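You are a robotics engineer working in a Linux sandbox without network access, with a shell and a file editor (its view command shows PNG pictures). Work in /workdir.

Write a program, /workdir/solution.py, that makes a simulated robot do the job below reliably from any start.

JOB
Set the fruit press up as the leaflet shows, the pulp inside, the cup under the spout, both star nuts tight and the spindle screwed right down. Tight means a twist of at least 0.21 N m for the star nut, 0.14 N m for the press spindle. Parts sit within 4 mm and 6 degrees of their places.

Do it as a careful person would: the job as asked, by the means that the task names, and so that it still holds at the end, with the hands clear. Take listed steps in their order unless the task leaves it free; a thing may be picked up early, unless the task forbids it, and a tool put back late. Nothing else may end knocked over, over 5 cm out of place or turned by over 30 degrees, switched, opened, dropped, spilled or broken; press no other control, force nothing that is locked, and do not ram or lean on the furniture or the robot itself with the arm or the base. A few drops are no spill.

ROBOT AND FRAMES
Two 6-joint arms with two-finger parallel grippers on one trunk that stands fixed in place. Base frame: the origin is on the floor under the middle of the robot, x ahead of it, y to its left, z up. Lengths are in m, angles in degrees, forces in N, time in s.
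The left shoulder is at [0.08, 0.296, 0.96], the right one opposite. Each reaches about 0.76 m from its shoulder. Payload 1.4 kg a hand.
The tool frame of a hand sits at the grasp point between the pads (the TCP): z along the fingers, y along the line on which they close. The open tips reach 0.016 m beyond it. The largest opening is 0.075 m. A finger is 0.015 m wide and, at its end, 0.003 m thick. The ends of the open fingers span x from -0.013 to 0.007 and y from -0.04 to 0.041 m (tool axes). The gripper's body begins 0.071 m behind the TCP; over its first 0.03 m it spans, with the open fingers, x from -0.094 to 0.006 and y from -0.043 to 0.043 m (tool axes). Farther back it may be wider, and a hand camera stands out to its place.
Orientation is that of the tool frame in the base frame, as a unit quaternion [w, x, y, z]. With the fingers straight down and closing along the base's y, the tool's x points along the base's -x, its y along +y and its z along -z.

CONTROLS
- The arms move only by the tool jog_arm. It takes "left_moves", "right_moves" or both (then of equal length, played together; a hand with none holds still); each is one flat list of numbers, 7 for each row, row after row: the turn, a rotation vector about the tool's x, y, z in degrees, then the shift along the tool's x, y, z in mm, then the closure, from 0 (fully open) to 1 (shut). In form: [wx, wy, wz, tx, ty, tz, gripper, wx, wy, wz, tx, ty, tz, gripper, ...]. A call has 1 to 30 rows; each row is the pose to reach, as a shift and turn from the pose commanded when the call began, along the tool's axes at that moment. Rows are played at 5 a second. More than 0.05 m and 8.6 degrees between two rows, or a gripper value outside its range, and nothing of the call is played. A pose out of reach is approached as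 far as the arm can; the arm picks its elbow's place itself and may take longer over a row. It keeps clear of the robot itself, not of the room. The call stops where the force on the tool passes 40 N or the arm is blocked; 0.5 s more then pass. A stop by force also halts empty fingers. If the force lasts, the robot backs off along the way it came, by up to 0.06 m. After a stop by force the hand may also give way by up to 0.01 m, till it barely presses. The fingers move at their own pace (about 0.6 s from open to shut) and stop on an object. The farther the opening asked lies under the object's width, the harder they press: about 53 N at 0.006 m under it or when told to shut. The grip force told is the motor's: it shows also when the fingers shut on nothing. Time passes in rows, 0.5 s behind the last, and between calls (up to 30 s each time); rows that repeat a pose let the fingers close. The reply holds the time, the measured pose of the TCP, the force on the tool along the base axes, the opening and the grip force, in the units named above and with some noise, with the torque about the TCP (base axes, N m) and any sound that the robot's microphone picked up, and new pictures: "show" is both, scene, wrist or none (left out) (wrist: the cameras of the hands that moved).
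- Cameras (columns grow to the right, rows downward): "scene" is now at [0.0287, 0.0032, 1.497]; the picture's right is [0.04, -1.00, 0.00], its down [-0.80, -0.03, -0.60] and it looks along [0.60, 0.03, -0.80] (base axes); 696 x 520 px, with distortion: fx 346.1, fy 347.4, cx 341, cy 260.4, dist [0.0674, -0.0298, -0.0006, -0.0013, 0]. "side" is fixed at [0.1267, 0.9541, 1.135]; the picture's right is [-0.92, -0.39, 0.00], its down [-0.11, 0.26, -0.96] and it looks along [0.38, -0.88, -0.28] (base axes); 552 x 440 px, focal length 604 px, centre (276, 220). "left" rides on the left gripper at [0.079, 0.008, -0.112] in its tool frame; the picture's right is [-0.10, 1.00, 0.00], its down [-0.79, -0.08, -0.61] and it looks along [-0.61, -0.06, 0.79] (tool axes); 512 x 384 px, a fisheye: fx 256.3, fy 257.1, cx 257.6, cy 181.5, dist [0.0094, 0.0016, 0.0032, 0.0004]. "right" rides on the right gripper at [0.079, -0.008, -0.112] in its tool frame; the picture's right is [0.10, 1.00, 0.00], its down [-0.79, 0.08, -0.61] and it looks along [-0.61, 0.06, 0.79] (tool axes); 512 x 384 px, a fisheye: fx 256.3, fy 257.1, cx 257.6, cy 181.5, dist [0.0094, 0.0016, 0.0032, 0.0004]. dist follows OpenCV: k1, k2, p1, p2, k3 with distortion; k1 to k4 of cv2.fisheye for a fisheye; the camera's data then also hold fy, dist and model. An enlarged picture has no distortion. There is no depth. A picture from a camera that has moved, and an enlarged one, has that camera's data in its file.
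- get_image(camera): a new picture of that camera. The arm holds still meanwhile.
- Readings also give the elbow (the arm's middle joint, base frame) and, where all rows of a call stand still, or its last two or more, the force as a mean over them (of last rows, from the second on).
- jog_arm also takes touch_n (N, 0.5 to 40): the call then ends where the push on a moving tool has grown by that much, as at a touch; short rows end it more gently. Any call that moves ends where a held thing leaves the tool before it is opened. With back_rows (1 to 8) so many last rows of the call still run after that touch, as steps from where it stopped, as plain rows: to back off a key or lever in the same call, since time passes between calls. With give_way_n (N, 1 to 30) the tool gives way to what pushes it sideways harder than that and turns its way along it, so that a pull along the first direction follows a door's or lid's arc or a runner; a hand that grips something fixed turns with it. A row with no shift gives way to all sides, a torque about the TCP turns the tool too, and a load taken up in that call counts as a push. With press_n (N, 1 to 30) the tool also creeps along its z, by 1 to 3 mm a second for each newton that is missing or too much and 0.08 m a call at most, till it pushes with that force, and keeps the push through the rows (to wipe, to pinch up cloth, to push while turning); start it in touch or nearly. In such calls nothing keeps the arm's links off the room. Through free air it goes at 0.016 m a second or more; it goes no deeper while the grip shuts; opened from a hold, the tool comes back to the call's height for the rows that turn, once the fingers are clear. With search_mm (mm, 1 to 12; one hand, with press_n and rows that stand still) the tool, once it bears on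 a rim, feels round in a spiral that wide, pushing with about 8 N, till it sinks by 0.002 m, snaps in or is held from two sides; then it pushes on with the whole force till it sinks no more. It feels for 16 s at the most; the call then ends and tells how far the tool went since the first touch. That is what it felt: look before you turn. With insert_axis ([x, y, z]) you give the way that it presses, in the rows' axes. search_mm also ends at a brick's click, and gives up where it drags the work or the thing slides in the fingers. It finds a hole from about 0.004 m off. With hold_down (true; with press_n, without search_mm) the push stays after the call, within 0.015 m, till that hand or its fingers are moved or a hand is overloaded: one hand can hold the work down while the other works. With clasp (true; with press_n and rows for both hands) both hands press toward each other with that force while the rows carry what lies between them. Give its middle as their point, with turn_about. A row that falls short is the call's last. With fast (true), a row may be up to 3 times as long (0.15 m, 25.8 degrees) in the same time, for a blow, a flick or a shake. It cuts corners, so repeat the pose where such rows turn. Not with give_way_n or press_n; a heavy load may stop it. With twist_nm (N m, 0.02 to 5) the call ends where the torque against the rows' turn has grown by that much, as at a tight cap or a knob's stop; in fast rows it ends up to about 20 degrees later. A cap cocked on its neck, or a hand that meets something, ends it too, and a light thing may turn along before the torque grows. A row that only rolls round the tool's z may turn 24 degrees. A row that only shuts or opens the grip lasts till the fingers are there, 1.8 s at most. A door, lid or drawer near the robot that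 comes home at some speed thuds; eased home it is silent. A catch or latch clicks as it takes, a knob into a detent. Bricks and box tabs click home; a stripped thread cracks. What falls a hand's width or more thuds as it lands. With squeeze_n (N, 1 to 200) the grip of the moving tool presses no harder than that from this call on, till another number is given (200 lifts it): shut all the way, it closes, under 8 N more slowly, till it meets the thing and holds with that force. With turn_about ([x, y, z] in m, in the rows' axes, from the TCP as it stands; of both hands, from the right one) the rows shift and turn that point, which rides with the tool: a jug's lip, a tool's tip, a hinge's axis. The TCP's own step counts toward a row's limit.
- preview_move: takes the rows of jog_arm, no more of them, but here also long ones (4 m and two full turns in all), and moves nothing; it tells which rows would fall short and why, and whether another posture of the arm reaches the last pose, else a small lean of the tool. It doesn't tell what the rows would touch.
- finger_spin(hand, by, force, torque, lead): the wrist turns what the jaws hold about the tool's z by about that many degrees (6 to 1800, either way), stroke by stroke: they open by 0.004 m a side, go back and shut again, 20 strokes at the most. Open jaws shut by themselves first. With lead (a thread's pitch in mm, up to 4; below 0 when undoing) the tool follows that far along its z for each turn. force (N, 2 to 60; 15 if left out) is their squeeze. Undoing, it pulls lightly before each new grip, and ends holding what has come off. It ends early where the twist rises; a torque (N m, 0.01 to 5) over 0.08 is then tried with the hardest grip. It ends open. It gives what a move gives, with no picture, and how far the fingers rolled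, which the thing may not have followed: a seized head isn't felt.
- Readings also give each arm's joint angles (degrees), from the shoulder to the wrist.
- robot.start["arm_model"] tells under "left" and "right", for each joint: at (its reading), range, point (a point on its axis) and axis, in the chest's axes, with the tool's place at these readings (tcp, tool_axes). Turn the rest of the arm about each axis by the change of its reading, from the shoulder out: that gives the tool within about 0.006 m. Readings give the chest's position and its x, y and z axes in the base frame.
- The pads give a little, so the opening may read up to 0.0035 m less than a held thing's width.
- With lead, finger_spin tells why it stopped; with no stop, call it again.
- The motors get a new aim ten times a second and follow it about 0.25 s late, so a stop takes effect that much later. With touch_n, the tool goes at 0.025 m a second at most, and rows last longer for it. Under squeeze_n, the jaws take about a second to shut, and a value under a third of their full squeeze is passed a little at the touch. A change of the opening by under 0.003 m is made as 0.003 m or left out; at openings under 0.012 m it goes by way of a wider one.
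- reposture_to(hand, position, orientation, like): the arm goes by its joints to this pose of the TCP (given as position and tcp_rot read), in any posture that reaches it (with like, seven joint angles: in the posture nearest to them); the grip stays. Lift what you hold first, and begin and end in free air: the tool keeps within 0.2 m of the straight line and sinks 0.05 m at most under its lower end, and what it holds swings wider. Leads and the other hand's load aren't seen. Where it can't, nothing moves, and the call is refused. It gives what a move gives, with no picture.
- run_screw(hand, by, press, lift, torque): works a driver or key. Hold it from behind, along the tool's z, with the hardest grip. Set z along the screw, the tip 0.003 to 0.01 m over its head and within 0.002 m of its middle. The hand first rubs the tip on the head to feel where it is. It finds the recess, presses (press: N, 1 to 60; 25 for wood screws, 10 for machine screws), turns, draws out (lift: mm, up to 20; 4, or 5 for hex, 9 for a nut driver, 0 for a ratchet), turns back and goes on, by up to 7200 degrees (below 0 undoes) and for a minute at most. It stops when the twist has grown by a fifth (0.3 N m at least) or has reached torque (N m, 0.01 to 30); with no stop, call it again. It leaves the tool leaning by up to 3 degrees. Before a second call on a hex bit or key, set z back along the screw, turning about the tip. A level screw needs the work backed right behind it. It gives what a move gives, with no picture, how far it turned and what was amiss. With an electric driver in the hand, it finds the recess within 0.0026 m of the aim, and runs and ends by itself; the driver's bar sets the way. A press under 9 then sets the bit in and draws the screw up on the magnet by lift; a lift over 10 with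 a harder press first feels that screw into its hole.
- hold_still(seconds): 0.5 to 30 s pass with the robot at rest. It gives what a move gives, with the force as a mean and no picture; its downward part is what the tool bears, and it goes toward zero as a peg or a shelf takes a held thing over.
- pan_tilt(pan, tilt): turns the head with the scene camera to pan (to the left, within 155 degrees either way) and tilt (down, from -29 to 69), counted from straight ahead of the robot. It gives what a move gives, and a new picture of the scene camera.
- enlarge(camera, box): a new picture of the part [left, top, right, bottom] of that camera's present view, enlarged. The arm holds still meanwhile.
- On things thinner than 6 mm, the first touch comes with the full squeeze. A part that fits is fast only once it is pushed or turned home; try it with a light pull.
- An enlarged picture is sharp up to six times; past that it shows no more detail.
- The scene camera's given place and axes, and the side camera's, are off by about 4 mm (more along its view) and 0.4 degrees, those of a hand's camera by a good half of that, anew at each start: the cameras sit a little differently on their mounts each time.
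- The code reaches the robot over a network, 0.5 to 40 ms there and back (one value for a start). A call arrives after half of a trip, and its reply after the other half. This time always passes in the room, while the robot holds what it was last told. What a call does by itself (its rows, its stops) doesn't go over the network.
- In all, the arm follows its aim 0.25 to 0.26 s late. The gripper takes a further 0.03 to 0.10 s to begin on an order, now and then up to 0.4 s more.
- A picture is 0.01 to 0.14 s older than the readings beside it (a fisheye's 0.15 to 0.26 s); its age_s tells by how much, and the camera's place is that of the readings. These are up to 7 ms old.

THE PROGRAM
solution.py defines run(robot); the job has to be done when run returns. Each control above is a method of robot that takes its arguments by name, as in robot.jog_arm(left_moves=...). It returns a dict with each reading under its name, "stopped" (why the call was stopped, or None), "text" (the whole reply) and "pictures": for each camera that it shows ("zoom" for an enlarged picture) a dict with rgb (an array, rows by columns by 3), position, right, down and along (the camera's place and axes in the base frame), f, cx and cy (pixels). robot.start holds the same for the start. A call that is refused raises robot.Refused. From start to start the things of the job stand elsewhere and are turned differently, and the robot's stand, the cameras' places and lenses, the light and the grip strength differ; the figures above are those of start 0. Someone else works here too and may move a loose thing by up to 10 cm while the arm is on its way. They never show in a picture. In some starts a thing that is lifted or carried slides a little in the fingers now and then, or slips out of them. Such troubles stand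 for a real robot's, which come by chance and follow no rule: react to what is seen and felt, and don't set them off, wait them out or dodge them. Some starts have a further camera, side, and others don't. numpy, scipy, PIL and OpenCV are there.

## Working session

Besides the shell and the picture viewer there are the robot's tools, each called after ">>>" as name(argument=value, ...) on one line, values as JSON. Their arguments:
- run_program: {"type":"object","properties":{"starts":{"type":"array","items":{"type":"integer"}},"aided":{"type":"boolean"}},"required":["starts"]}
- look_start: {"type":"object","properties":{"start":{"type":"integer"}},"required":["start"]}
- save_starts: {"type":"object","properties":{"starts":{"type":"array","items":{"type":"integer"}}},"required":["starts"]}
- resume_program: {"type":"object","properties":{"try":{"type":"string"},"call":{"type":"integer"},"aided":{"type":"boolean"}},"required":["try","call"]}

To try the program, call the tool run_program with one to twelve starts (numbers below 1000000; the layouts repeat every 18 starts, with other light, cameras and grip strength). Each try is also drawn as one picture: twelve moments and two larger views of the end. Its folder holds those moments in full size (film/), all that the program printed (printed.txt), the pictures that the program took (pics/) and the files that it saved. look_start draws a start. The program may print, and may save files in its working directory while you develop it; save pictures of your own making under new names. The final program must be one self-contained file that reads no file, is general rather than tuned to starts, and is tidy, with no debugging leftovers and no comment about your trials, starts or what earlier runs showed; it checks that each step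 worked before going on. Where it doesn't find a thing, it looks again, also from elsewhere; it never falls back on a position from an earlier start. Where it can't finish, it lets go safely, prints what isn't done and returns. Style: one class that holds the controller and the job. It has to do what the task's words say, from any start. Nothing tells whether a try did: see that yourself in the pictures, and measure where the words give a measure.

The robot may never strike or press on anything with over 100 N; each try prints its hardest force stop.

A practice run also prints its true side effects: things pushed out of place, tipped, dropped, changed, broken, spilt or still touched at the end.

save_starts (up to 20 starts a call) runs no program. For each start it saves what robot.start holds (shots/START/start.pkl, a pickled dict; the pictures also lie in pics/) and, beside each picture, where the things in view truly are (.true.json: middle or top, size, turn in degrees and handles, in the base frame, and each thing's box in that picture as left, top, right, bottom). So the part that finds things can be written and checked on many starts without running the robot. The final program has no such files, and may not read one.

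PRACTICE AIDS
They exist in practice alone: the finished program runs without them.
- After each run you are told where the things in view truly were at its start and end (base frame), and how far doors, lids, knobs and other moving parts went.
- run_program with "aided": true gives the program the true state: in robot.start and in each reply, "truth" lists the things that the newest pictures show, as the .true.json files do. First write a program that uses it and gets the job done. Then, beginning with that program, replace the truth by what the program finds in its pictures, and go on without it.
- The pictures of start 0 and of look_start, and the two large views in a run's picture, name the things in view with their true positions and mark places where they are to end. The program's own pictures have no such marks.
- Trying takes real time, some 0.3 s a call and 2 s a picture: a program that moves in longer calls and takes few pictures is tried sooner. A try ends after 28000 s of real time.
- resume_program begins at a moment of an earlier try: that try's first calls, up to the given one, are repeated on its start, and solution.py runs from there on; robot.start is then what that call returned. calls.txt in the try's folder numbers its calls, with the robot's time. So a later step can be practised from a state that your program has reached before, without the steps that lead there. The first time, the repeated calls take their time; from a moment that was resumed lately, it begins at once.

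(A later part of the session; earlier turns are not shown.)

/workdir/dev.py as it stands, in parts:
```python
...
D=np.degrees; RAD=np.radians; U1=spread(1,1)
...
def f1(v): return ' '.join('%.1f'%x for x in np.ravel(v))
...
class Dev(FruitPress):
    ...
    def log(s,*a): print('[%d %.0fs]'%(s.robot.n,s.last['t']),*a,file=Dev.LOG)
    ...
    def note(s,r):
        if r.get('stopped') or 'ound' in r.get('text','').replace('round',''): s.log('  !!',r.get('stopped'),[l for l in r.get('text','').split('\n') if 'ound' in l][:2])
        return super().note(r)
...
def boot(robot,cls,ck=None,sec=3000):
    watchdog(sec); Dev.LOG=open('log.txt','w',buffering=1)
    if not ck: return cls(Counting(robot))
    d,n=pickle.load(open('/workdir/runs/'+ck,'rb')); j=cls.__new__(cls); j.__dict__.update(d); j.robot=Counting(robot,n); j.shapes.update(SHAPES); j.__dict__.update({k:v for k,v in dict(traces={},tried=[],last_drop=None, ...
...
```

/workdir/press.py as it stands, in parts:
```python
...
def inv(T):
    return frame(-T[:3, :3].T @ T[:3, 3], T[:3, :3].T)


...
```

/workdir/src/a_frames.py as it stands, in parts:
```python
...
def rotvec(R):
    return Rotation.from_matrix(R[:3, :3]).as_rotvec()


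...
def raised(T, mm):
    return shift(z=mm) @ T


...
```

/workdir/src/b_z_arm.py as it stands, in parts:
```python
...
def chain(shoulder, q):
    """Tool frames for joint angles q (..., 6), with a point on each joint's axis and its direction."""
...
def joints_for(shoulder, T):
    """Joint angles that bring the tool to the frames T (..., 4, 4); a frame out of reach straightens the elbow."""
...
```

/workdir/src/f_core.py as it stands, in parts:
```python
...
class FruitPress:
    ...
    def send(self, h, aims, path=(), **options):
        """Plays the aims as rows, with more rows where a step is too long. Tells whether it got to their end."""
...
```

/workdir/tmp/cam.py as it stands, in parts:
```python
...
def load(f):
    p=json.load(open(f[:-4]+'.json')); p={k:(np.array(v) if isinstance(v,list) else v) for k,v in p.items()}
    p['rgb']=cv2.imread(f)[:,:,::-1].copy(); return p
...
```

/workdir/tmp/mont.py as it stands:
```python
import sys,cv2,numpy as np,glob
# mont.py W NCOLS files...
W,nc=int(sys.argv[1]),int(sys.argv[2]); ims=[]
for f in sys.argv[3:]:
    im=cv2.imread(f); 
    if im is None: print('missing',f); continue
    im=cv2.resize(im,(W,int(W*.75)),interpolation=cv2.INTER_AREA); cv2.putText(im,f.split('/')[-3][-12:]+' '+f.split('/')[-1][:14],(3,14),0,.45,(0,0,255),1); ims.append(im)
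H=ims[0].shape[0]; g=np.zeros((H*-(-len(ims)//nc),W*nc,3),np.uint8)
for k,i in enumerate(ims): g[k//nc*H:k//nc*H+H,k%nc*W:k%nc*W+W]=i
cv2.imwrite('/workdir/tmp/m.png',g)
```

>>> resume_program(try="031_start35", call=868, aided=true)

```text
start 35: the program ran to its end; ended at 2022 s after 56 calls; force stops 0; side effects: none; picture: runs/032_start35/film.png
truly, at the start (base frame, m): press base middle [0.436, -0.061, 0.838], turned -94.0 degrees; oak stave middle [0.353, 0.257, 0.791], turned -114.0 degrees; oak stave middle [0.338, 0.224, 0.791], turned -114.0 degrees; oak stave middle [0.323, 0.191, 0.791], turned -114.0 degrees; oak stave middle [0.308, 0.158, 0.791], turned -114.0 degrees; oak stave middle [0.293, 0.125, 0.791], turned -114.0 degrees; oak stave middle [0.4, 0.235, 0.791], turned -114.0 degrees; oak stave middle [0.385, 0.202, 0.791], turned -114.0 degrees; oak stave middle [0.37, 0.17, 0.791], turned -114.0 degrees; oak stave middle [0.355, 0.137, 0.791], turned -114.0 degrees; oak stave middle [0.341, 0.104, 0.791], turned -114.0 degrees; strainer dish middle [0.413, -0.423, 0.749], turned 78.0 degrees; apple pulp parcel middle [0.602, 0.292, 0.767], turned -160.0 degrees; top hoop middle [0.538, -0.267, 0.748], turned -93.0 degrees; pressing plate middle [0.393, -0.24, 0.757], turned -84.0 degrees; cross beam middle [0.303, -0.358, 0.752], turned -96.0 degrees
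truly, at the end (base frame, m): press base middle [0.446, -0.065, 0.838], turned -88.0 degrees; oak stave middle [0.504, -0.022, 0.837], turned 146.0 degrees; oak stave middle [0.427, -0.05, 0.837], turned 74.0 degrees; oak stave middle [0.448, -0.105, 0.837], turned 146.0 degrees; oak stave middle [0.525, -0.079, 0.837], turned -106.0 degrees; oak stave middle [0.474, -0.014, 0.837], turned -178.0 degrees; oak stave middle [0.429, -0.081, 0.837], turned 109.0 degrees; oak stave middle [0.523, -0.047, 0.837], turned 110.0 degrees; oak stave middle [0.445, -0.025, 0.837], turned -142.0 degrees; oak stave middle [0.506, -0.104, 0.837], turned -142.0 degrees; oak stave middle [0.477, -0.114, 0.837], turned -178.0 degrees; strainer dish middle [0.476, -0.064, 0.801], turned 119.0 degrees; apple pulp parcel middle [0.479, -0.064, 0.823], turned -157.0 degrees; top hoop middle [0.477, -0.063, 0.878], turned -60.0 degrees; pressing plate middle [0.476, -0.065, 0.867], turned 151.0 degrees; cross beam middle [0.475, -0.064, 0.92], turned 92.0 degrees
```

```bash
cd /workdir; tail -22 runs/032_start35/log.txt | cut -c1-900; ls runs/032_start35/pics | grep png | tail -8; f=($(ls runs/032_start35/pics/*.png | tail -7)); python3 tmp/mont.py 780 2 ${f[@]:0:4}
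```

```text
left_tcp_rot: [0.044, -0.499, 0.865, 0.028]
left_force: [2.2, 2.8, 1.6]
left_mean force: [1.85, 2.66, 2.08]
left_ft_torque: [-0.08, 0.03, -0.02]
left_finger_gap: 0.0677
left_grasp_force: 0.1
left_joint angles: [-60.1, -15.9, 0.0, 110.5, 79.3, 90.3, 0.0]
left_elbow: [0.034, 0.2551, 1.2138]
right_position: [0.4799, -0.0597, 0.9772]
right_tcp_rot: [-0.197, 0.769, -0.579, -0.186]
right_force: [-0.3, -1.3, -4.0]
right_mean force: [-0.79, -0.66, -2.82]
right_ft_torque: [0.2, -0.23, 0.06]
right_finger_gap: 0.0679
right_grasp_force: 0.0
right_joint angles: [24.5, 43.4, 0.0, 45.9, 80.0, 60.3, -78.7]
right_elbow: [0.2429, -0.217, 1.152]
right joints allow a turn about the tool's z of: [20.0, -30.0]
chest position: [0.0001, -0.0001, 0.9601]
chest axes: [[1.0, 0.0, 0.0], [0.0, 1.0, 0.0], [0.0, 0.0, 1.0]]
head pan, tilt: [0.1, 56.0] lim -148.0 -88.0 22.0 -88.0 -88.0 -118.0 148.0 118.0 175.0 88.0 88.0 118.0
[922 2021s] STOP
969_zoom.png
975_zoom.png
980_side.png
981_zoom.png
982_right.png
983_scene.png
984_scene.png
985_zoom.png
```

View /workdir/tmp/m.png

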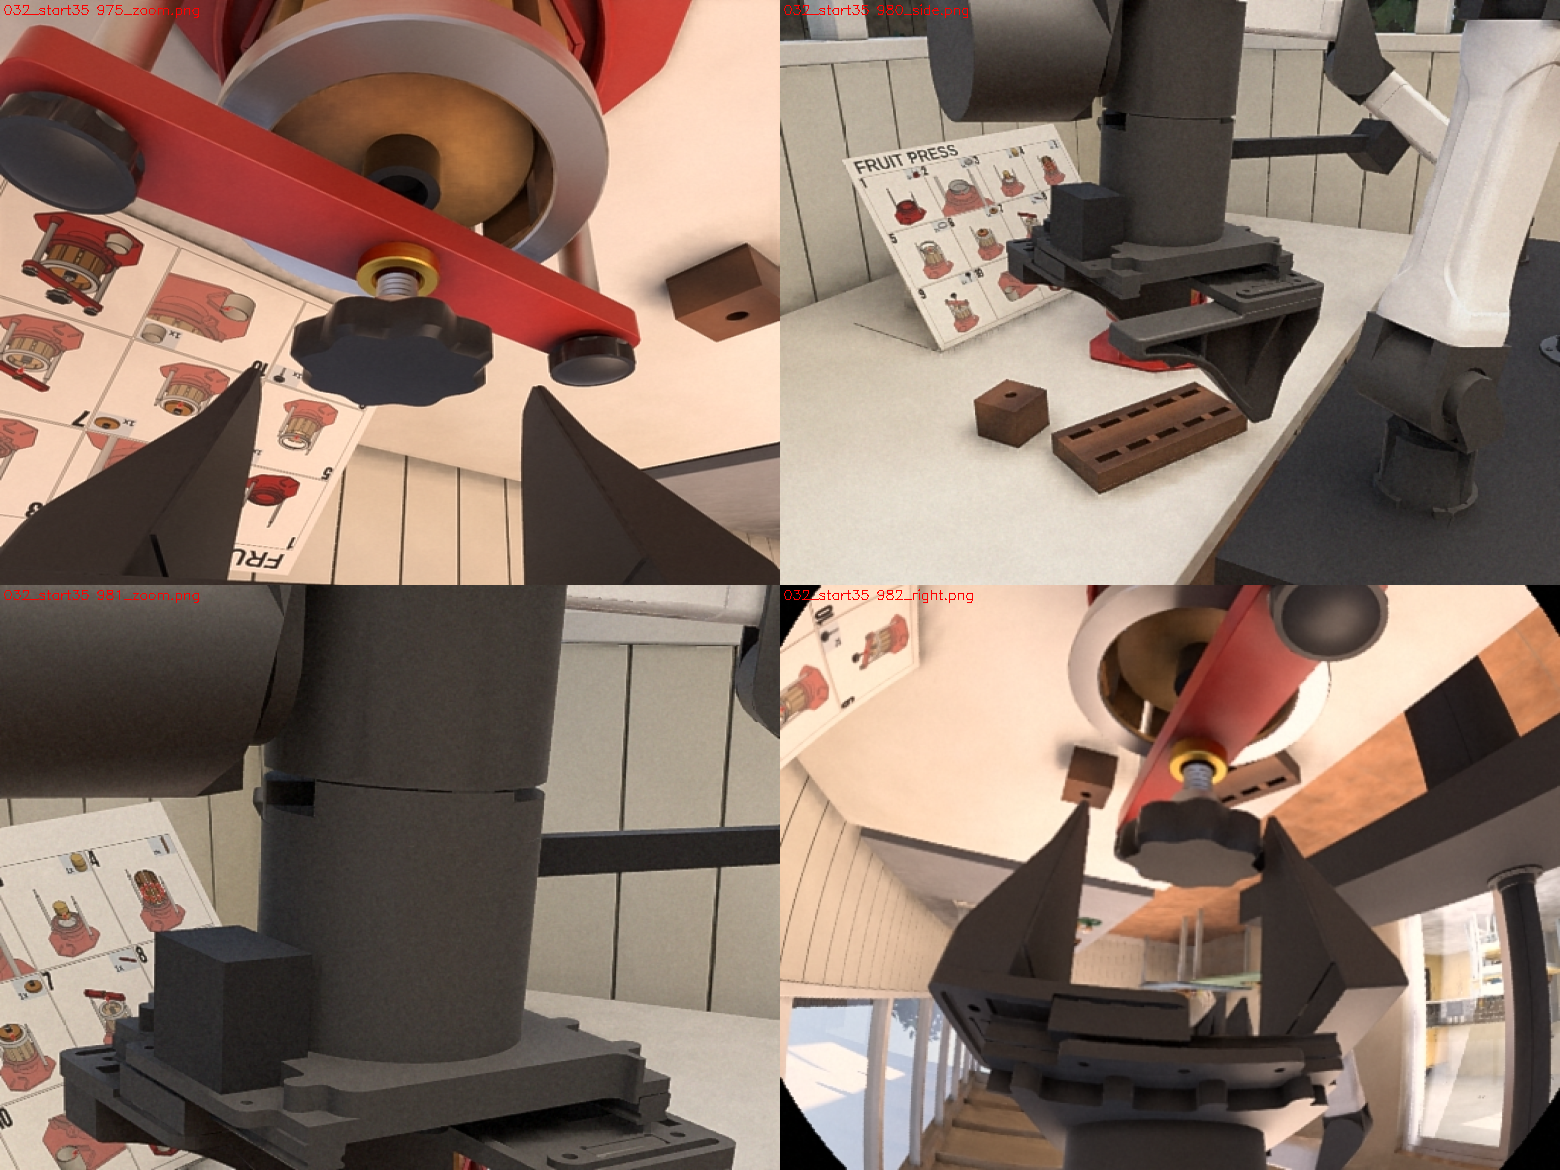

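```bash
cd /workdir; grep -E "^\[" runs/032_start35/log.txt | tail -8 | cut -c1-330; sed -n 1,60p src/b_z_arm.py; grep -E "right_(joint|position|force)" -A0 runs/032_start35/log.txt
```

```text
[908 1993s] SITS spindle True -1.5 0.4 0.4 target
[908 1993s] sweep spindle right 30 [285. 210. 135.]
[914 2010s]   base right True share 0.59 moved -0.3 0.7 -0.1 0.0 0.0 -0.1 | base -0.2 0.3 0.1 -0.0
[914 2010s]   measure spindle 0.85/0.75 -0.0 0.1 0.4 -0.3 -0.1 0.1
[914 2010s]   screw seen 150.65346843750427 counted 150.3
[918 2020s]   settle False 2 5.8 3.9 -1.4 0.6 -1.4 -0.8 -> 5.1 2.9 -4.7 1.3 -0.8 0.1
[918 2020s] q 24.5 43.3 46.3 79.7 29.7 -78.7 aim 24.5 43.6 43.3 83.2 28.9 -78.3 goal 24.6 43.7 44.2 82.5 28.9 -78.4 t: 2019.7
[922 2021s] STOP


# ---------------------------------------------------------------- arm geometry

HANDS = ("left", "right")
SIDE = {"left": 1, "right": -1}
UPPER_ARM, FOREARM, WRIST = 0.264, math.hypot(0.245, 0.06), 0.074
FOREARM_KINK = math.atan2(0.06, 0.245)
TCP_FROM_WRIST = np.array([0.044, 0.0, 0.1663])
TOOL_AXES = np.array([[0.0, 0, 1], [0, 1, 0], [-1, 0, 0]])
JOINT_LOW = np.radians([-148, -88, 22, -88, -88, -118])
JOINT_HIGH = np.radians([148, 118, 175, 88, 88, 118])
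JOINT_STEP = np.array([6.0, 4, 4.5, 6, 7, 8])
JOINT_STIFFNESS = np.array([80.0, 80, 80, 10, 10, 10])
JOINT_FRICTION = np.radians([0.28, 1.15, 0.95, 0.75, 0.75, 0.58])
JOINT_SCATTER = np.radians([0.08, 0.2, 0.25, 0.2, 0.13, 0.13])


def chain(shoulder, q):
    """Tool frames for joint angles q (..., 6), with a point on each joint's axis and its direction."""
    q = np.asarray(q, float)
    R1 = turns(2, q[..., 0])
    fore = q[..., 1] + q[..., 2] - math.pi / 2
    R4 = R1 @ turns(1, fore + q[..., 3])
    R5 = R4 @ turns(2, q[..., 4])
    p2 = shoulder + 0.02 * R1[..., 0]
    p3 = p2 + UPPER_ARM * (R1 @ turns(1, q[..., 1]))[..., 2]
    p4 = p3 + FOREARM * (R1 @ turns(1, fore - FOREARM_KINK))[..., 0]
    p5 = p4 + WRIST * R4[..., 0]
    T = np.zeros(q.shape[:-1] + (4, 4))
    T[..., :3, :3] = R5 @ turns(0, q[..., 5]) @ TOOL_AXES
    T[..., :3, 3] = p5 + T[..., :3, :3] @ TCP_FROM_WRIST
    T[..., 3, 3] = 1
    points = np.stack([p2 * 0 + shoulder, p2, p3, p4, p5, p5], -2)
    return T, points, np.stack([R1[..., 2], R1[..., 1], R1[..., 1], R1[..., 1], R4[..., 2], R5[..., 0]], -2)


def joints_for(shoulder, T):
    """Joint angles that bring the tool to the frames T (..., 4, 4); a frame out of reach straightens the elbow."""
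    w = T[..., :3, 3] - T[..., :3, :3] @ TCP_FROM_WRIST - shoulder
    q1 = np.arctan2(w[..., 1], w[..., 0])
    M = turns(2, -q1) @ T[..., :3, :3] @ TOOL_AXES.T
    pitch = np.arctan2(-M[..., 2, 0], M[..., 0, 0])
    r = np.hypot(w[..., 0], w[..., 1]) - 0.02 - WRIST * np.cos(pitch)
    z = w[..., 2] + WRIST * np.sin(pitch)
    bend = np.arccos(np.clip((r * r + z * z - UPPER_ARM ** 2 - FOREARM ** 2) / (2 * UPPER_ARM * FOREARM), -1, 1))
    q2 = np.arctan2(r, z) - np.arctan2(FOREARM * np.sin(bend), UPPER_ARM + FOREARM * np.cos(bend))
    q3 = bend + FOREARM_KINK
    q4 = (pitch - q2 - q3 + 1.5 * math.pi) % (2 * math.pi) - math.pi
    return np.stack([q1, q2, q3, q4, np.arcsin(M[..., 1, 0].clip(-1, 1)), np.arctan2(-M[..., 1, 2], M[..., 1, 1])], -1)


def joint_room(q):
    """Degrees left to the nearest joint limit."""
    return np.degrees(np.minimum(q - JOINT_LOW, JOINT_HIGH - q).min(-1))


def hand_frame(p, yaw, tilt=0.0):
    """The tool at p with level jaws, its fingers tilted from straight down toward the heading yaw."""
    return frame(p) @ spun(2, yaw) @ spun(1, 180 - tilt)
right_position: [0.4799, -0.0597, 0.9772]
--
right_force: [-0.3, -1.3, -4.0]
--
right_joint angles: [24.5, 43.4, 0.0, 45.9, 80.0, 60.3, -78.7]
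```

```bash
cd /workdir; cat > solution.py <<'E'
import sys; sys.path.insert(0,'/workdir')
from dev import *
def run(robot):
    j=boot(robot,Dev,'031_start35/ck/17.pkl',900); h='right'; j.note(robot.hold_still(seconds=1))
    j.log(j.last['text'])
    aim=RAD([24.5,43.6,43.3,83.2,28.9,-78.3]); j.aim[h]=aim; j.opening[h]=68
    def prev(q):
        T=inv(chain(j.shoulder[h],j.aim[h])[0])@chain(j.shoulder[h],q)[0]
        r=robot.preview_move(right_moves=[*D(rotvec(T)),*(T[:3,3]*1e3),0.1]); j.log('PREV',f1(D(q)),r['text'][:400].replace('\n',' '))
    prev(aim); prev(aim+RAD([0,0,0,2,0,0]))
    def mv(q):
        j.send(h,[RAD(q)]*4); j.log('MV',f1(q),'->',f1(D(j.q[h])),j.last['stopped'],f1(j.last[h+'_force']),j.last[h+'_ft_torque'],[l for l in j.last['text'].split('\n') if ':' not in l[:30] or 'far' in l])
    # lift away, then probe the wrist
    T=raised(chain(j.shoulder[h],aim)[0],60); q=D(joints_for(j.shoulder[h],T)); mv(q)
    mv([24.5,25,50,70,29,-78])
    for q5,q6 in ((29,-78),(0,-78),(50,-78),(29,0),(-29,-78),(-29,78),(29,78),(60,0)):
        mv([24.5,20,50,70,q5,q6]); mv([24.5,20,50,80,q5,q6]); mv([24.5,20,50,87,q5,q6]); mv([24.5,20,50,70,q5,q6])
E
```

```text
(no output)
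```

>>> resume_program(try="032_start35", call=918)

```text
start 35: the program ran to its end; ended at 2084 s after 37 calls; force stops 0; side effects: none; picture: runs/033_start35/film.png
truly, at the start (base frame, m): press base middle [0.436, -0.061, 0.838], turned -94.0 degrees; oak stave middle [0.353, 0.257, 0.791], turned -114.0 degrees; oak stave middle [0.338, 0.224, 0.791], turned -114.0 degrees; oak stave middle [0.323, 0.191, 0.791], turned -114.0 degrees; oak stave middle [0.308, 0.158, 0.791], turned -114.0 degrees; oak stave middle [0.293, 0.125, 0.791], turned -114.0 degrees; oak stave middle [0.4, 0.235, 0.791], turned -114.0 degrees; oak stave middle [0.385, 0.202, 0.791], turned -114.0 degrees; oak stave middle [0.37, 0.17, 0.791], turned -114.0 degrees; oak stave middle [0.355, 0.137, 0.791], turned -114.0 degrees; oak stave middle [0.341, 0.104, 0.791], turned -114.0 degrees; strainer dish middle [0.413, -0.423, 0.749], turned 78.0 degrees; apple pulp parcel middle [0.602, 0.292, 0.767], turned -160.0 degrees; top hoop middle [0.538, -0.267, 0.748], turned -93.0 degrees; pressing plate middle [0.393, -0.24, 0.757], turned -84.0 degrees; cross beam middle [0.303, -0.358, 0.752], turned -96.0 degrees
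truly, at the end (base frame, m): press base middle [0.446, -0.065, 0.838], turned -88.0 degrees; oak stave middle [0.505, -0.022, 0.837], turned 146.0 degrees; oak stave middle [0.428, -0.05, 0.837], turned 74.0 degrees; oak stave middle [0.448, -0.106, 0.837], turned 146.0 degrees; oak stave middle [0.475, -0.014, 0.837], turned -178.0 degrees; oak stave middle [0.429, -0.081, 0.837], turned 109.0 degrees; oak stave middle [0.445, -0.025, 0.837], turned -142.0 degrees; oak stave middle [0.506, -0.104, 0.837], turned -142.0 degrees; oak stave middle [0.478, -0.114, 0.837], turned -178.0 degrees; strainer dish middle [0.476, -0.064, 0.801], turned 119.0 degrees; apple pulp parcel middle [0.48, -0.064, 0.823], turned -157.0 degrees; top hoop middle [0.477, -0.063, 0.878], turned -60.0 degrees; pressing plate middle [0.476, -0.065, 0.867], turned 152.0 degrees; cross beam middle [0.476, -0.064, 0.92], turned 92.0 degrees; juice cup middle [0.645, -0.396, 0.759], turned -51.0 degrees; star nut middle [0.479, -0.15, 0.933], turned -110.0 degrees
```

```bash
cd /workdir; grep -E "PREV|MV" runs/033_start35/log.txt | cut -c1-330; python3 - <<'E'
import pickle,glob
f=glob.glob('/workdir/shots/*/start.pkl')[0]; d=pickle.load(open(f,'rb'))
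m=d['arm_model']['right']; print({k:(v if k!='joints' else [(x['at'],x['range']) for x in v]) for k,v in m.items()} if isinstance(m,dict) else m)
E
```

```text
[868 2021s] PREV 24.5 43.6 43.3 83.2 28.9 -78.3 every row is in reach
[868 2021s] PREV 24.5 43.6 43.3 85.2 28.9 -78.3 every row is in reach
[869 2022s] MV 24.5 52.5 13.8 103.8 28.9 -78.3 -> 24.5 48.0 29.5 74.5 29.5 -78.5 None -13.9 -5.3 -10.1 [0.57, -1.2, 0.08] ["right joints allow a turn about the tool's z of: [0.0, -30.0]"]
[870 2024s] MV 24.5 25.0 50.0 70.0 29.0 -78.0 -> 24.5 25.9 49.4 71.1 29.2 -78.2 None 9.8 2.7 7.4 [-0.07, 0.11, -0.01] ["right joints allow a turn about the tool's z of: [50.0, -40.0]"]
[871 2026s] MV 24.5 20.0 50.0 70.0 29.0 -78.0 -> 24.5 19.7 50.6 70.3 29.1 -78.2 None 4.8 0.8 5.6 [-0.02, 0.1, 0.0] ["right joints allow a turn about the tool's z of: [50.0, -40.0]"]
[872 2027s] MV 24.5 20.0 50.0 80.0 29.0 -78.0 -> 24.5 20.0 50.2 78.9 29.3 -78.2 None 1.3 1.2 2.4 [0.04, -0.14, 0.0] ["right joints allow a turn about the tool's z of: [40.0, -30.0]"]
[873 2028s] MV 24.5 20.0 50.0 87.0 29.0 -78.0 -> 24.4 19.9 50.5 83.1 29.3 -78.1 None 2.3 0.7 1.8 [0.16, -0.35, -0.03] ["right joints allow a turn about the tool's z of: [10.0, -30.0]"]
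[874 2030s] MV 24.5 20.0 50.0 70.0 29.0 -78.0 -> 24.5 19.9 50.6 70.7 29.0 -78.2 None 1.6 0.2 1.7 [-0.08, 0.1, -0.03] ["right joints allow a turn about the tool's z of: [40.0, -40.0]"]
[875 2032s] MV 24.5 20.0 50.0 70.0 0.0 -78.0 -> 24.6 20.1 50.2 70.5 0.6 -78.1 None 3.4 0.5 4.7 [-0.03, 0.12, 0.07] ["right joints allow a turn about the tool's z of: [40.0, -40.0]"]
[876 2034s] MV 24.5 20.0 50.0 80.0 0.0 -78.0 -> 24.6 20.0 50.3 79.4 0.4 -78.1 None -6.8 -4.2 -8.4 [0.07, -0.09, 0.11] ["right joints allow a turn about the tool's z of: [30.0, -40.0]"]
[877 2035s] MV 24.5 20.0 50.0 87.0 0.0 -78.0 -> 24.6 20.2 50.5 83.8 0.5 -78.0 None 5.4 2.6 5.1 [0.12, -0.24, 0.06] ["right joints allow a turn about the tool's z of: [10.0, -30.0]"]
[878 2037s] MV 24.5 20.0 50.0 70.0 0.0 -78.0 -> 24.5 20.2 50.5 71.4 0.3 -78.2 None -4.2 -0.9 -2.9 [-0.04, 0.09, 0.03] ["right joints allow a turn about the tool's z of: [40.0, -30.0]"]
[879 2039s] MV 24.5 20.0 50.0 70.0 50.0 -78.0 -> 24.4 19.7 52.2 68.7 49.3 -77.7 None -4.0 -0.2 -4.9 [-0.02, -0.04, -0.09] ["right joints allow a turn about the tool's z of: [50.0, -40.0]"]
[880 2041s] MV 24.5 20.0 50.0 80.0 50.0 -78.0 -> 24.6 19.5 52.2 78.3 49.5 -77.5 None -8.3 -1.6 -7.6 [0.02, -0.09, -0.05] ["right joints allow a turn about the tool's z of: [40.0, -40.0]"]
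[881 2042s] MV 24.5 20.0 50.0 87.0 50.0 -78.0 -> 24.6 19.5 51.8 82.2 49.6 -77.5 None 0.5 1.4 -0.3 [0.16, -0.36, -0.07] ["right joints allow a turn about the tool's z of: [10.0, -40.0]"]
[882 2044s] MV 24.5 20.0 50.0 70.0 50.0 -78.0 -> 24.6 19.6 51.1 70.7 49.4 -77.6 None -7.4 -2.4 -7.0 [-0.14, 0.05, -0.03] ["right joints allow a turn about the tool's z of: [40.0, -40.0]"]
[883 2047s] MV 24.5 20.0 50.0 70.0 29.0 0.0 -> 24.6 20.0 51.3 69.8 29.7 -0.6 None 1.4 0.1 1.0 [0.01, 0.03, 0.1] ["right joints allow a turn about the tool's z of: [120.0, -120.0]"]
[884 2048s] MV 24.5 20.0 50.0 80.0 29.0 0.0 -> 24.6 19.9 51.6 78.5 29.7 -0.2 None -1.6 -1.8 -3.6 [0.1, -0.11, 0.1] ["right joints allow a turn about the tool's z of: [120.0, -120.0]"]
[885 2050s] MV 24.5 20.0 50.0 87.0 29.0 0.0 -> 24.6 19.8 51.6 83.1 29.5 -0.2 None -4.2 -0.9 -7.9 [0.2, -0.36, 0.06] ["right joints allow a turn about the tool's z of: [120.0, -120.0]"]
[886 2051s] MV 24.5 20.0 50.0 70.0 29.0 0.0 -> 24.6 19.8 51.6 70.4 29.4 -0.3 None 0.6 0.1 -0.2 [-0.06, 0.07, 0.05] ["right joints allow a turn about the tool's z of: [120.0, -120.0]"]
[887 2055s] MV 24.5 20.0 50.0 70.0 -29.0 -78.0 -> 24.6 20.4 50.5 70.9 -27.9 -77.3 None 6.5 3.8 5.1 [0.07, 0.1, -0.01] ["right joints allow a turn about the tool's z of: [40.0, -40.0]"]
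[888 2056s] MV 24.5 20.0 50.0 80.0 -29.0 -78.0 -> 24.5 20.3 50.9 79.4 -27.9 -77.5 None -2.9 -2.0 -4.8 [0.15, -0.08, -0.01] ["right joints allow a turn about the tool's z of: [30.0, -30.0]"]
[889 2058s] MV 24.5 20.0 50.0 87.0 -29.0 -78.0 -> 24.6 20.3 50.9 84.5 -28.1 -77.4 None -2.8 -2.1 -5.4 [0.25, -0.27, -0.03] ["right joints allow a turn about the tool's z of: [0.0, -30.0]"]
[890 2059s] MV 24.5 20.0 50.0 70.0 -29.0 -78.0 -> 24.6 20.3 50.5 71.0 -28.3 -77.5 None 1.7 0.9 1.8 [0.03, 0.13, 0.0] ["right joints allow a turn about the tool's z of: [40.0, -40.0]"]
[891 2064s] MV 24.5 20.0 50.0 70.0 -29.0 78.0 -> 24.7 20.2 51.0 70.0 -28.5 77.3 None 6.3 2.7 6.1 [-0.06, 0.14, 0.08] ["right joints allow a turn about the tool's z of: [30.0, -50.0]"]
[892 2066s] MV 24.5 20.0 50.0 80.0 -29.0 78.0 -> 24.5 20.2 51.1 78.8 -28.3 77.8 None 2.5 0.9 0.7 [0.11, -0.05, 0.07] ["right joints allow a turn about the tool's z of: [30.0, -40.0]"]
[893 2067s] MV 24.5 20.0 50.0 87.0 -29.0 78.0 -> 24.5 20.2 51.2 84.3 -28.1 77.7 None 0.7 -0.2 -2.0 [0.11, -0.18, 0.07] ["right joints allow a turn about the tool's z of: [30.0, -10.0]"]
[894 2069s] MV 24.5 20.0 50.0 70.0 -29.0 78.0 -> 24.6 20.3 50.5 70.6 -28.5 77.7 None 2.1 1.4 1.7 [-0.02, 0.15, 0.07] ["right joints allow a turn about the tool's z of: [40.0, -40.0]"]
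[895 2072s] MV 24.5 20.0 50.0 70.0 29.0 78.0 -> 24.5 19.9 51.2 69.4 28.2 77.8 None 5.1 2.4 4.4 [-0.09, 0.01, -0.06] ["right joints allow a turn about the tool's z of: [30.0, -50.0]"]
[896 2073s] MV 24.5 20.0 50.0 80.0 29.0 78.0 -> 24.7 19.7 51.5 78.7 28.4 78.0 None -1.4 -1.4 -2.1 [-0.05, -0.12, 0.05] ["right joints allow a turn about the tool's z of: [30.0, -30.0]"]
[897 2075s] MV 24.5 20.0 50.0 87.0 29.0 78.0 -> 24.6 19.9 51.2 83.2 28.5 78.1 None -2.3 -0.1 -3.7 [0.08, -0.43, 0.0] ["right joints allow a turn about the tool's z of: [30.0, -10.0]"]
[898 2076s] MV 24.5 20.0 50.0 70.0 29.0 78.0 -> 24.5 19.7 51.6 71.0 28.4 78.0 None -6.5 -2.1 -7.2 [-0.09, 0.13, -0.06] ["right joints allow a turn about the tool's z of: [30.0, -40.0]"]
[899 2080s] MV 24.5 20.0 50.0 70.0 60.0 0.0 -> 24.7 19.4 52.1 68.7 59.0 1.5 None 0.7 0.8 0.3 [-0.08, 0.11, -0.1] ["right joints allow a turn about the tool's z of: [120.0, -120.0]"]
[900 2081s] MV 24.5 20.0 50.0 80.0 60.0 0.0 -> 24.7 19.3 51.7 78.6 59.3 0.9 None -8.8 -1.0 -7.8 [-0.03, -0.09, -0.12] ["right joints allow a turn about the tool's z of: [120.0, -120.0]"]
[901 2082s] MV 24.5 20.0 50.0 87.0 60.0 0.0 -> 24.8 19.4 50.8 82.0 59.2 0.9 None -8.7 -0.3 -10.5 [0.14, -0.5, 0.01] ["right joints allow a turn about the tool's z of: [120.0, -120.0]"]
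[902 2084s] MV 24.5 20.0 50.0 70.0 60.0 0.0 -> 24.8 19.4 50.6 69.2 59.0 1.0 None 4.4 -0.8 4.8 [-0.09, 0.03, -0.04] ["right joints allow a turn about the tool's z of: [120.0, -120.0]"]
{'at': [28.37, 11.33, 0.0, 82.85, 85.34, 90.22, 27.78], 'range': [[-148.0, 173.0], [-88.0, 118.0], [0.0, 0.0], [2.0, 175.0], [-88.0, 88.0], [2.0, 178.0], [-118.0, 118.0]], 'point': [[0.06, -0.3, -0.0409], [0.0776, -0.2905, 0.0], [0.0776, -0.2905, 0.0], [0.1232, -0.2658, 0.2589], [0.3421, -0.1477, 0.3009], [0.3774, -0.1286, 0.2272], [0.343, -0.1474, 0.1916]], 'axis': [[0.0, 0.0, 1.0], [-0.4751, 0.8799, 0.0], [0.0, 0.0, 0.0], [-0.4751, 0.8799, 0.0], [-0.4751, 0.8799, 0.0], [-0.8799, -0.4751, -0.0085], [0.0093, 0.0007, -1.0]], 'slides': [False, False, False, False, False, False, False], 'tcp': [0.3002, -0.1477, 0.0602], 'tool_axes': [[-0.9999, -0.0102, -0.0093], [-0.0102, 0.9999, 0.0006], [0.0093, 0.0007, -1.0]]}
```

```bash
cd /workdir; cat > tmp/z1.py <<'E'
import sys; sys.path.insert(0,'/workdir/tmp')
from ghost import *
import glob
for s in (18,25,28,31,32,33,34,35,37,38,40,42):
    ck=sorted(glob.glob(f'runs/031_start{s}/ck/*.pkl'))[-1][5:]
    j=load(ck); print(s,*[f"{h} zero {f1(D(j.cal[ZERO[h]]))} fr {f1(D(j.lag[h][:,1]))} b {f1(D(j.lag[h][:,0]))} |" for h in HANDS])
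E
timeout 200 python3 tmp/z1.py; grep -h "settle False" runs/031_start*/log.txt | wc -l; grep -H "settle False" runs/031_start*/log.txt | cut -c10-150 | awk '{n=NF; m=0; for(i=n-5;i<=n-3;i++){v=$i<0?-$i:$i; if(v>m)m=v}; if(m>3.5)print}' | head -40
```

```text
18 left zero -0.4 1.2 0.1 0.3 1.7 0.9 fr 0.3 1.4 1.0 0.9 0.8 0.5 b 0.0 -0.2 -0.1 -0.0 0.2 0.0 | right zero -1.0 0.8 -1.0 4.8 1.7 -1.8 fr 0.3 1.7 1.0 1.0 0.8 0.7 b -0.3 -0.4 -0.2 -0.2 0.1 -0.1 |
25 left zero 0.2 0.4 -0.2 -2.6 1.5 1.8 fr 0.3 1.4 1.0 1.1 0.8 0.6 b 0.0 -0.1 -0.3 -0.3 -0.3 0.0 | right zero 0.7 1.2 -0.6 -6.4 -0.6 -2.5 fr 0.4 1.3 1.1 1.1 0.8 0.5 b 0.1 -0.1 -0.3 -0.3 -0.2 -0.1 |
28 left zero 0.5 0.8 -0.0 1.6 1.3 2.2 fr 0.4 1.5 1.0 0.8 0.7 0.6 b 0.1 -0.0 -0.1 -0.3 -0.3 0.2 | right zero 0.6 0.5 -0.5 -4.4 0.7 2.3 fr 0.4 1.2 1.1 0.8 0.7 0.5 b -0.1 -0.2 -0.1 -0.0 0.0 0.0 |
31 left zero 0.7 0.7 -0.3 1.3 -0.6 -2.1 fr 0.3 1.3 0.9 0.8 0.7 0.7 b 0.0 -0.3 -0.2 0.2 -0.1 0.1 | right zero 0.2 0.6 -0.4 -1.5 0.2 -3.2 fr 0.2 1.2 0.9 0.7 0.7 0.4 b 0.0 -0.2 -0.1 -0.0 -0.0 -0.1 |
32 left zero -0.4 0.3 -0.4 -3.6 -0.1 0.3 fr 0.4 1.4 1.0 1.0 0.6 0.7 b 0.1 -0.2 0.1 -0.4 -0.1 0.1 | right zero -1.9 0.8 -0.3 3.6 3.2 -1.1 fr 0.4 1.4 1.0 0.6 0.9 0.6 b 0.0 -0.2 -0.1 -0.2 -0.1 -0.2 |
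33 left zero 0.5 0.5 -0.8 0.7 -0.9 -1.7 fr 0.3 1.5 0.8 0.7 0.7 0.5 b -0.1 -0.4 0.0 0.0 0.1 -0.1 | right zero 0.6 0.9 -0.4 -1.9 -1.7 3.0 fr 0.4 1.4 1.0 1.1 0.5 0.6 b -0.0 -0.4 -0.3 -0.1 -0.2 0.2 |
34 left zero 0.2 0.2 -0.4 0.2 -0.9 0.2 fr 0.4 1.5 0.9 1.1 0.6 0.6 b 0.0 -0.2 -0.4 0.1 -0.1 0.0 | right zero 0.3 0.5 0.2 -0.6 -1.8 -2.8 fr 0.4 1.5 0.8 0.9 0.7 0.5 b -0.1 -0.3 -0.1 -0.2 0.2 -0.1 |
35 left zero -0.0 0.7 0.4 2.0 -1.4 -3.3 fr 0.3 1.4 1.2 1.2 0.5 0.7 b 0.1 -0.3 -0.1 -0.1 -0.1 -0.0 | right zero -0.5 0.4 -0.4 5.5 1.2 -2.9 fr 0.3 1.2 1.0 0.9 0.7 0.6 b -0.1 -0.1 -0.3 0.0 -0.3 -0.1 |
37 left zero -0.4 1.1 0.2 1.7 1.7 -2.5 fr 0.3 1.4 0.9 1.1 1.0 0.8 b 0.4 -0.4 -0.3 -0.0 -0.3 -0.2 | right zero 0.4 0.1 -0.1 1.0 -0.8 0.7 fr 0.4 1.3 0.8 0.7 0.6 0.5 b -0.1 -0.3 -0.1 -0.2 0.0 -0.2 |
38 left zero -0.3 0.8 0.3 -2.6 -0.6 -0.6 fr 0.4 1.3 1.1 1.0 0.8 0.5 b -0.0 -0.1 -0.3 -0.3 -0.2 0.1 | right zero 0.5 0.8 -0.2 2.6 -2.7 -2.1 fr 0.4 1.3 1.0 0.7 0.9 0.6 b -0.0 -0.2 -0.3 0.2 0.1 0.1 |
40 left zero 1.0 0.5 0.4 0.7 -2.2 -2.5 fr 0.4 1.3 1.0 0.7 0.7 0.6 b 0.1 -0.2 -0.1 -0.2 0.1 -0.2 | right zero 0.2 0.3 -0.1 -3.5 -0.1 2.7 fr 0.2 1.4 1.0 0.8 0.8 0.6 b -0.4 -0.5 -0.2 -0.1 0.3 0.1 |
42 left zero 0.9 0.8 0.1 -0.2 -2.5 -0.3 fr 0.4 1.5 1.1 0.8 0.8 0.5 b 0.0 -0.3 -0.2 0.1 0.4 -0.1 | right zero -0.6 0.1 -0.2 -2.3 3.0 6.2 fr 0.3 1.3 1.0 1.0 0.6 0.5 b 0.1 -0.2 -0.3 -0.1 -0.1 0.1 |
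43
start28/log.txt:[708 1498s]   settle False 2 1.1 -0.4 3.1 -0.5 -0.6 0.1 -> 4.6 -3.4 12.9 -1.6 -1.9 0.1
start28/log.txt:[753 1592s]   settle False 2 1.5 0.5 3.9 -0.1 -0.2 -0.0 -> 2.0 -1.5 9.9 -0.9 -0.6 0.2
start32/log.txt:[384 745s]   settle False 5 -4.8 4.4 -2.3 1.6 2.2 0.3 -> -4.0 -1.9 -0.3 -0.4 1.5 -0.5
start32/log.txt:[456 844s]   settle False 5 -7.2 -0.1 -1.3 0.2 2.0 0.4 -> -6.9 -2.0 -0.7 -0.1 2.0 0.2
start32/log.txt:[489 888s]   settle False 5 -6.3 4.6 -3.9 0.9 1.0 0.7 -> -5.9 2.3 -2.9 0.4 0.9 0.6
start33/log.txt:[610 1108s]   settle False 5 -15.1 -1.1 -11.5 -4.2 8.6 0.6 -> -15.3 -6.7 -16.7 -3.0 5.0 -0.7
start34/log.txt:[86 188s]   settle False 5 -5.4 0.9 -3.7 0.2 1.8 0.6 -> -5.0 -1.1 -4.2 -0.8 1.5 0.9
start34/log.txt:[132 258s]   settle False 3 2.7 1.9 3.8 0.4 -0.5 -0.2 -> 2.4 1.4 3.7 0.4 -0.5 -0.1
start34/log.txt:[975 1899s]   settle False 2 -0.2 -1.2 2.7 -0.5 0.2 -0.0 -> 1.4 0.1 3.8 -0.5 0.1 -0.1
start34/log.txt:[1089 2205s]   settle False 2 1.8 1.8 -3.4 0.3 -0.0 0.2 -> -0.1 -0.2 -4.3 0.7 -0.3 -0.0
start34/log.txt:[1273 2682s]   settle False 2 1.3 -0.4 2.1 -0.2 -0.4 -0.1 -> -1.4 1.2 -3.6 -0.6 0.4 0.1
start35/log.txt:[698 1477s]   settle False 2 -2.0 0.0 2.2 0.0 0.6 -0.1 -> -4.0 4.6 -8.9 0.6 1.5 0.6
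start35/log.txt:[918 2035s]   settle False 2 5.4 6.9 -1.6 1.4 -0.8 -1.4 -> 5.4 7.2 -2.3 2.0 -0.6 -0.7
start35/log.txt:[924 2054s]   settle False 2 10.1 0.6 -3.0 0.2 -2.5 0.3 -> 10.3 4.3 -1.0 1.2 -2.0 -0.0
start35/log.txt:[930 2072s]   settle False 2 8.5 1.2 -3.3 0.8 -1.6 0.1 -> 8.2 3.6 -1.0 0.8 -1.8 -0.1
start35/log.txt:[952 2122s]   settle False 3 7.6 1.0 -1.3 0.2 -1.0 -0.5 -> 8.9 4.1 0.4 1.8 -0.5 -1.0
start35/log.txt:[1033 2302s]   settle False 2 -3.9 -0.9 -0.6 -0.4 0.4 -0.1 -> 2.5 -0.1 4.5 -1.5 -1.7 -0.5
start37/log.txt:[486 942s]   settle False 5 -1.7 -0.5 -2.9 -0.4 0.1 0.1 -> -0.1 -0.1 3.6 0.4 -1.0 -1.1
start40/log.txt:[517 1055s]   settle False 3 1.3 -1.6 2.6 -0.3 -0.1 -0.0 -> -1.1 1.3 3.6 0.4 0.5 -0.0
start40/log.txt:[605 1217s]   settle False 5 2.1 -2.9 6.9 -0.6 -0.9 -0.1 -> 1.9 -1.5 3.7 0.4 0.0 -1.2
start40/log.txt:[618 1242s]   settle False 2 3.6 -2.9 8.5 -0.6 -1.2 -0.1 -> 2.7 -2.1 6.3 -0.4 -1.0 -0.1
start40/log.txt:[624 1260s]   settle False 2 3.9 -2.5 9.3 -0.8 -1.1 -0.1 -> 2.5 -1.7 5.5 -0.5 -0.6 0.0
start40/log.txt:[644 1315s]   settle False 2 3.7 -3.1 9.4 -0.8 -1.1 -0.2 -> 0.9 -1.8 4.5 -0.4 -0.3 -0.0
start40/log.txt:[650 1332s]   settle False 2 3.9 -2.7 9.8 -1.0 -1.0 0.2 -> 1.4 -1.1 4.0 -0.5 -0.3 0.0
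start40/log.txt:[688 1446s]   settle False 2 4.1 -4.5 9.9 -1.2 -1.1 -0.1 -> 0.7 -1.5 4.6 -0.3 -0.2 -0.1
start40/log.txt:[700 1488s]   settle False 2 3.1 -3.5 10.3 -0.9 -1.2 0.2 -> 0.7 -1.5 5.9 -0.3 -0.5 0.0
```

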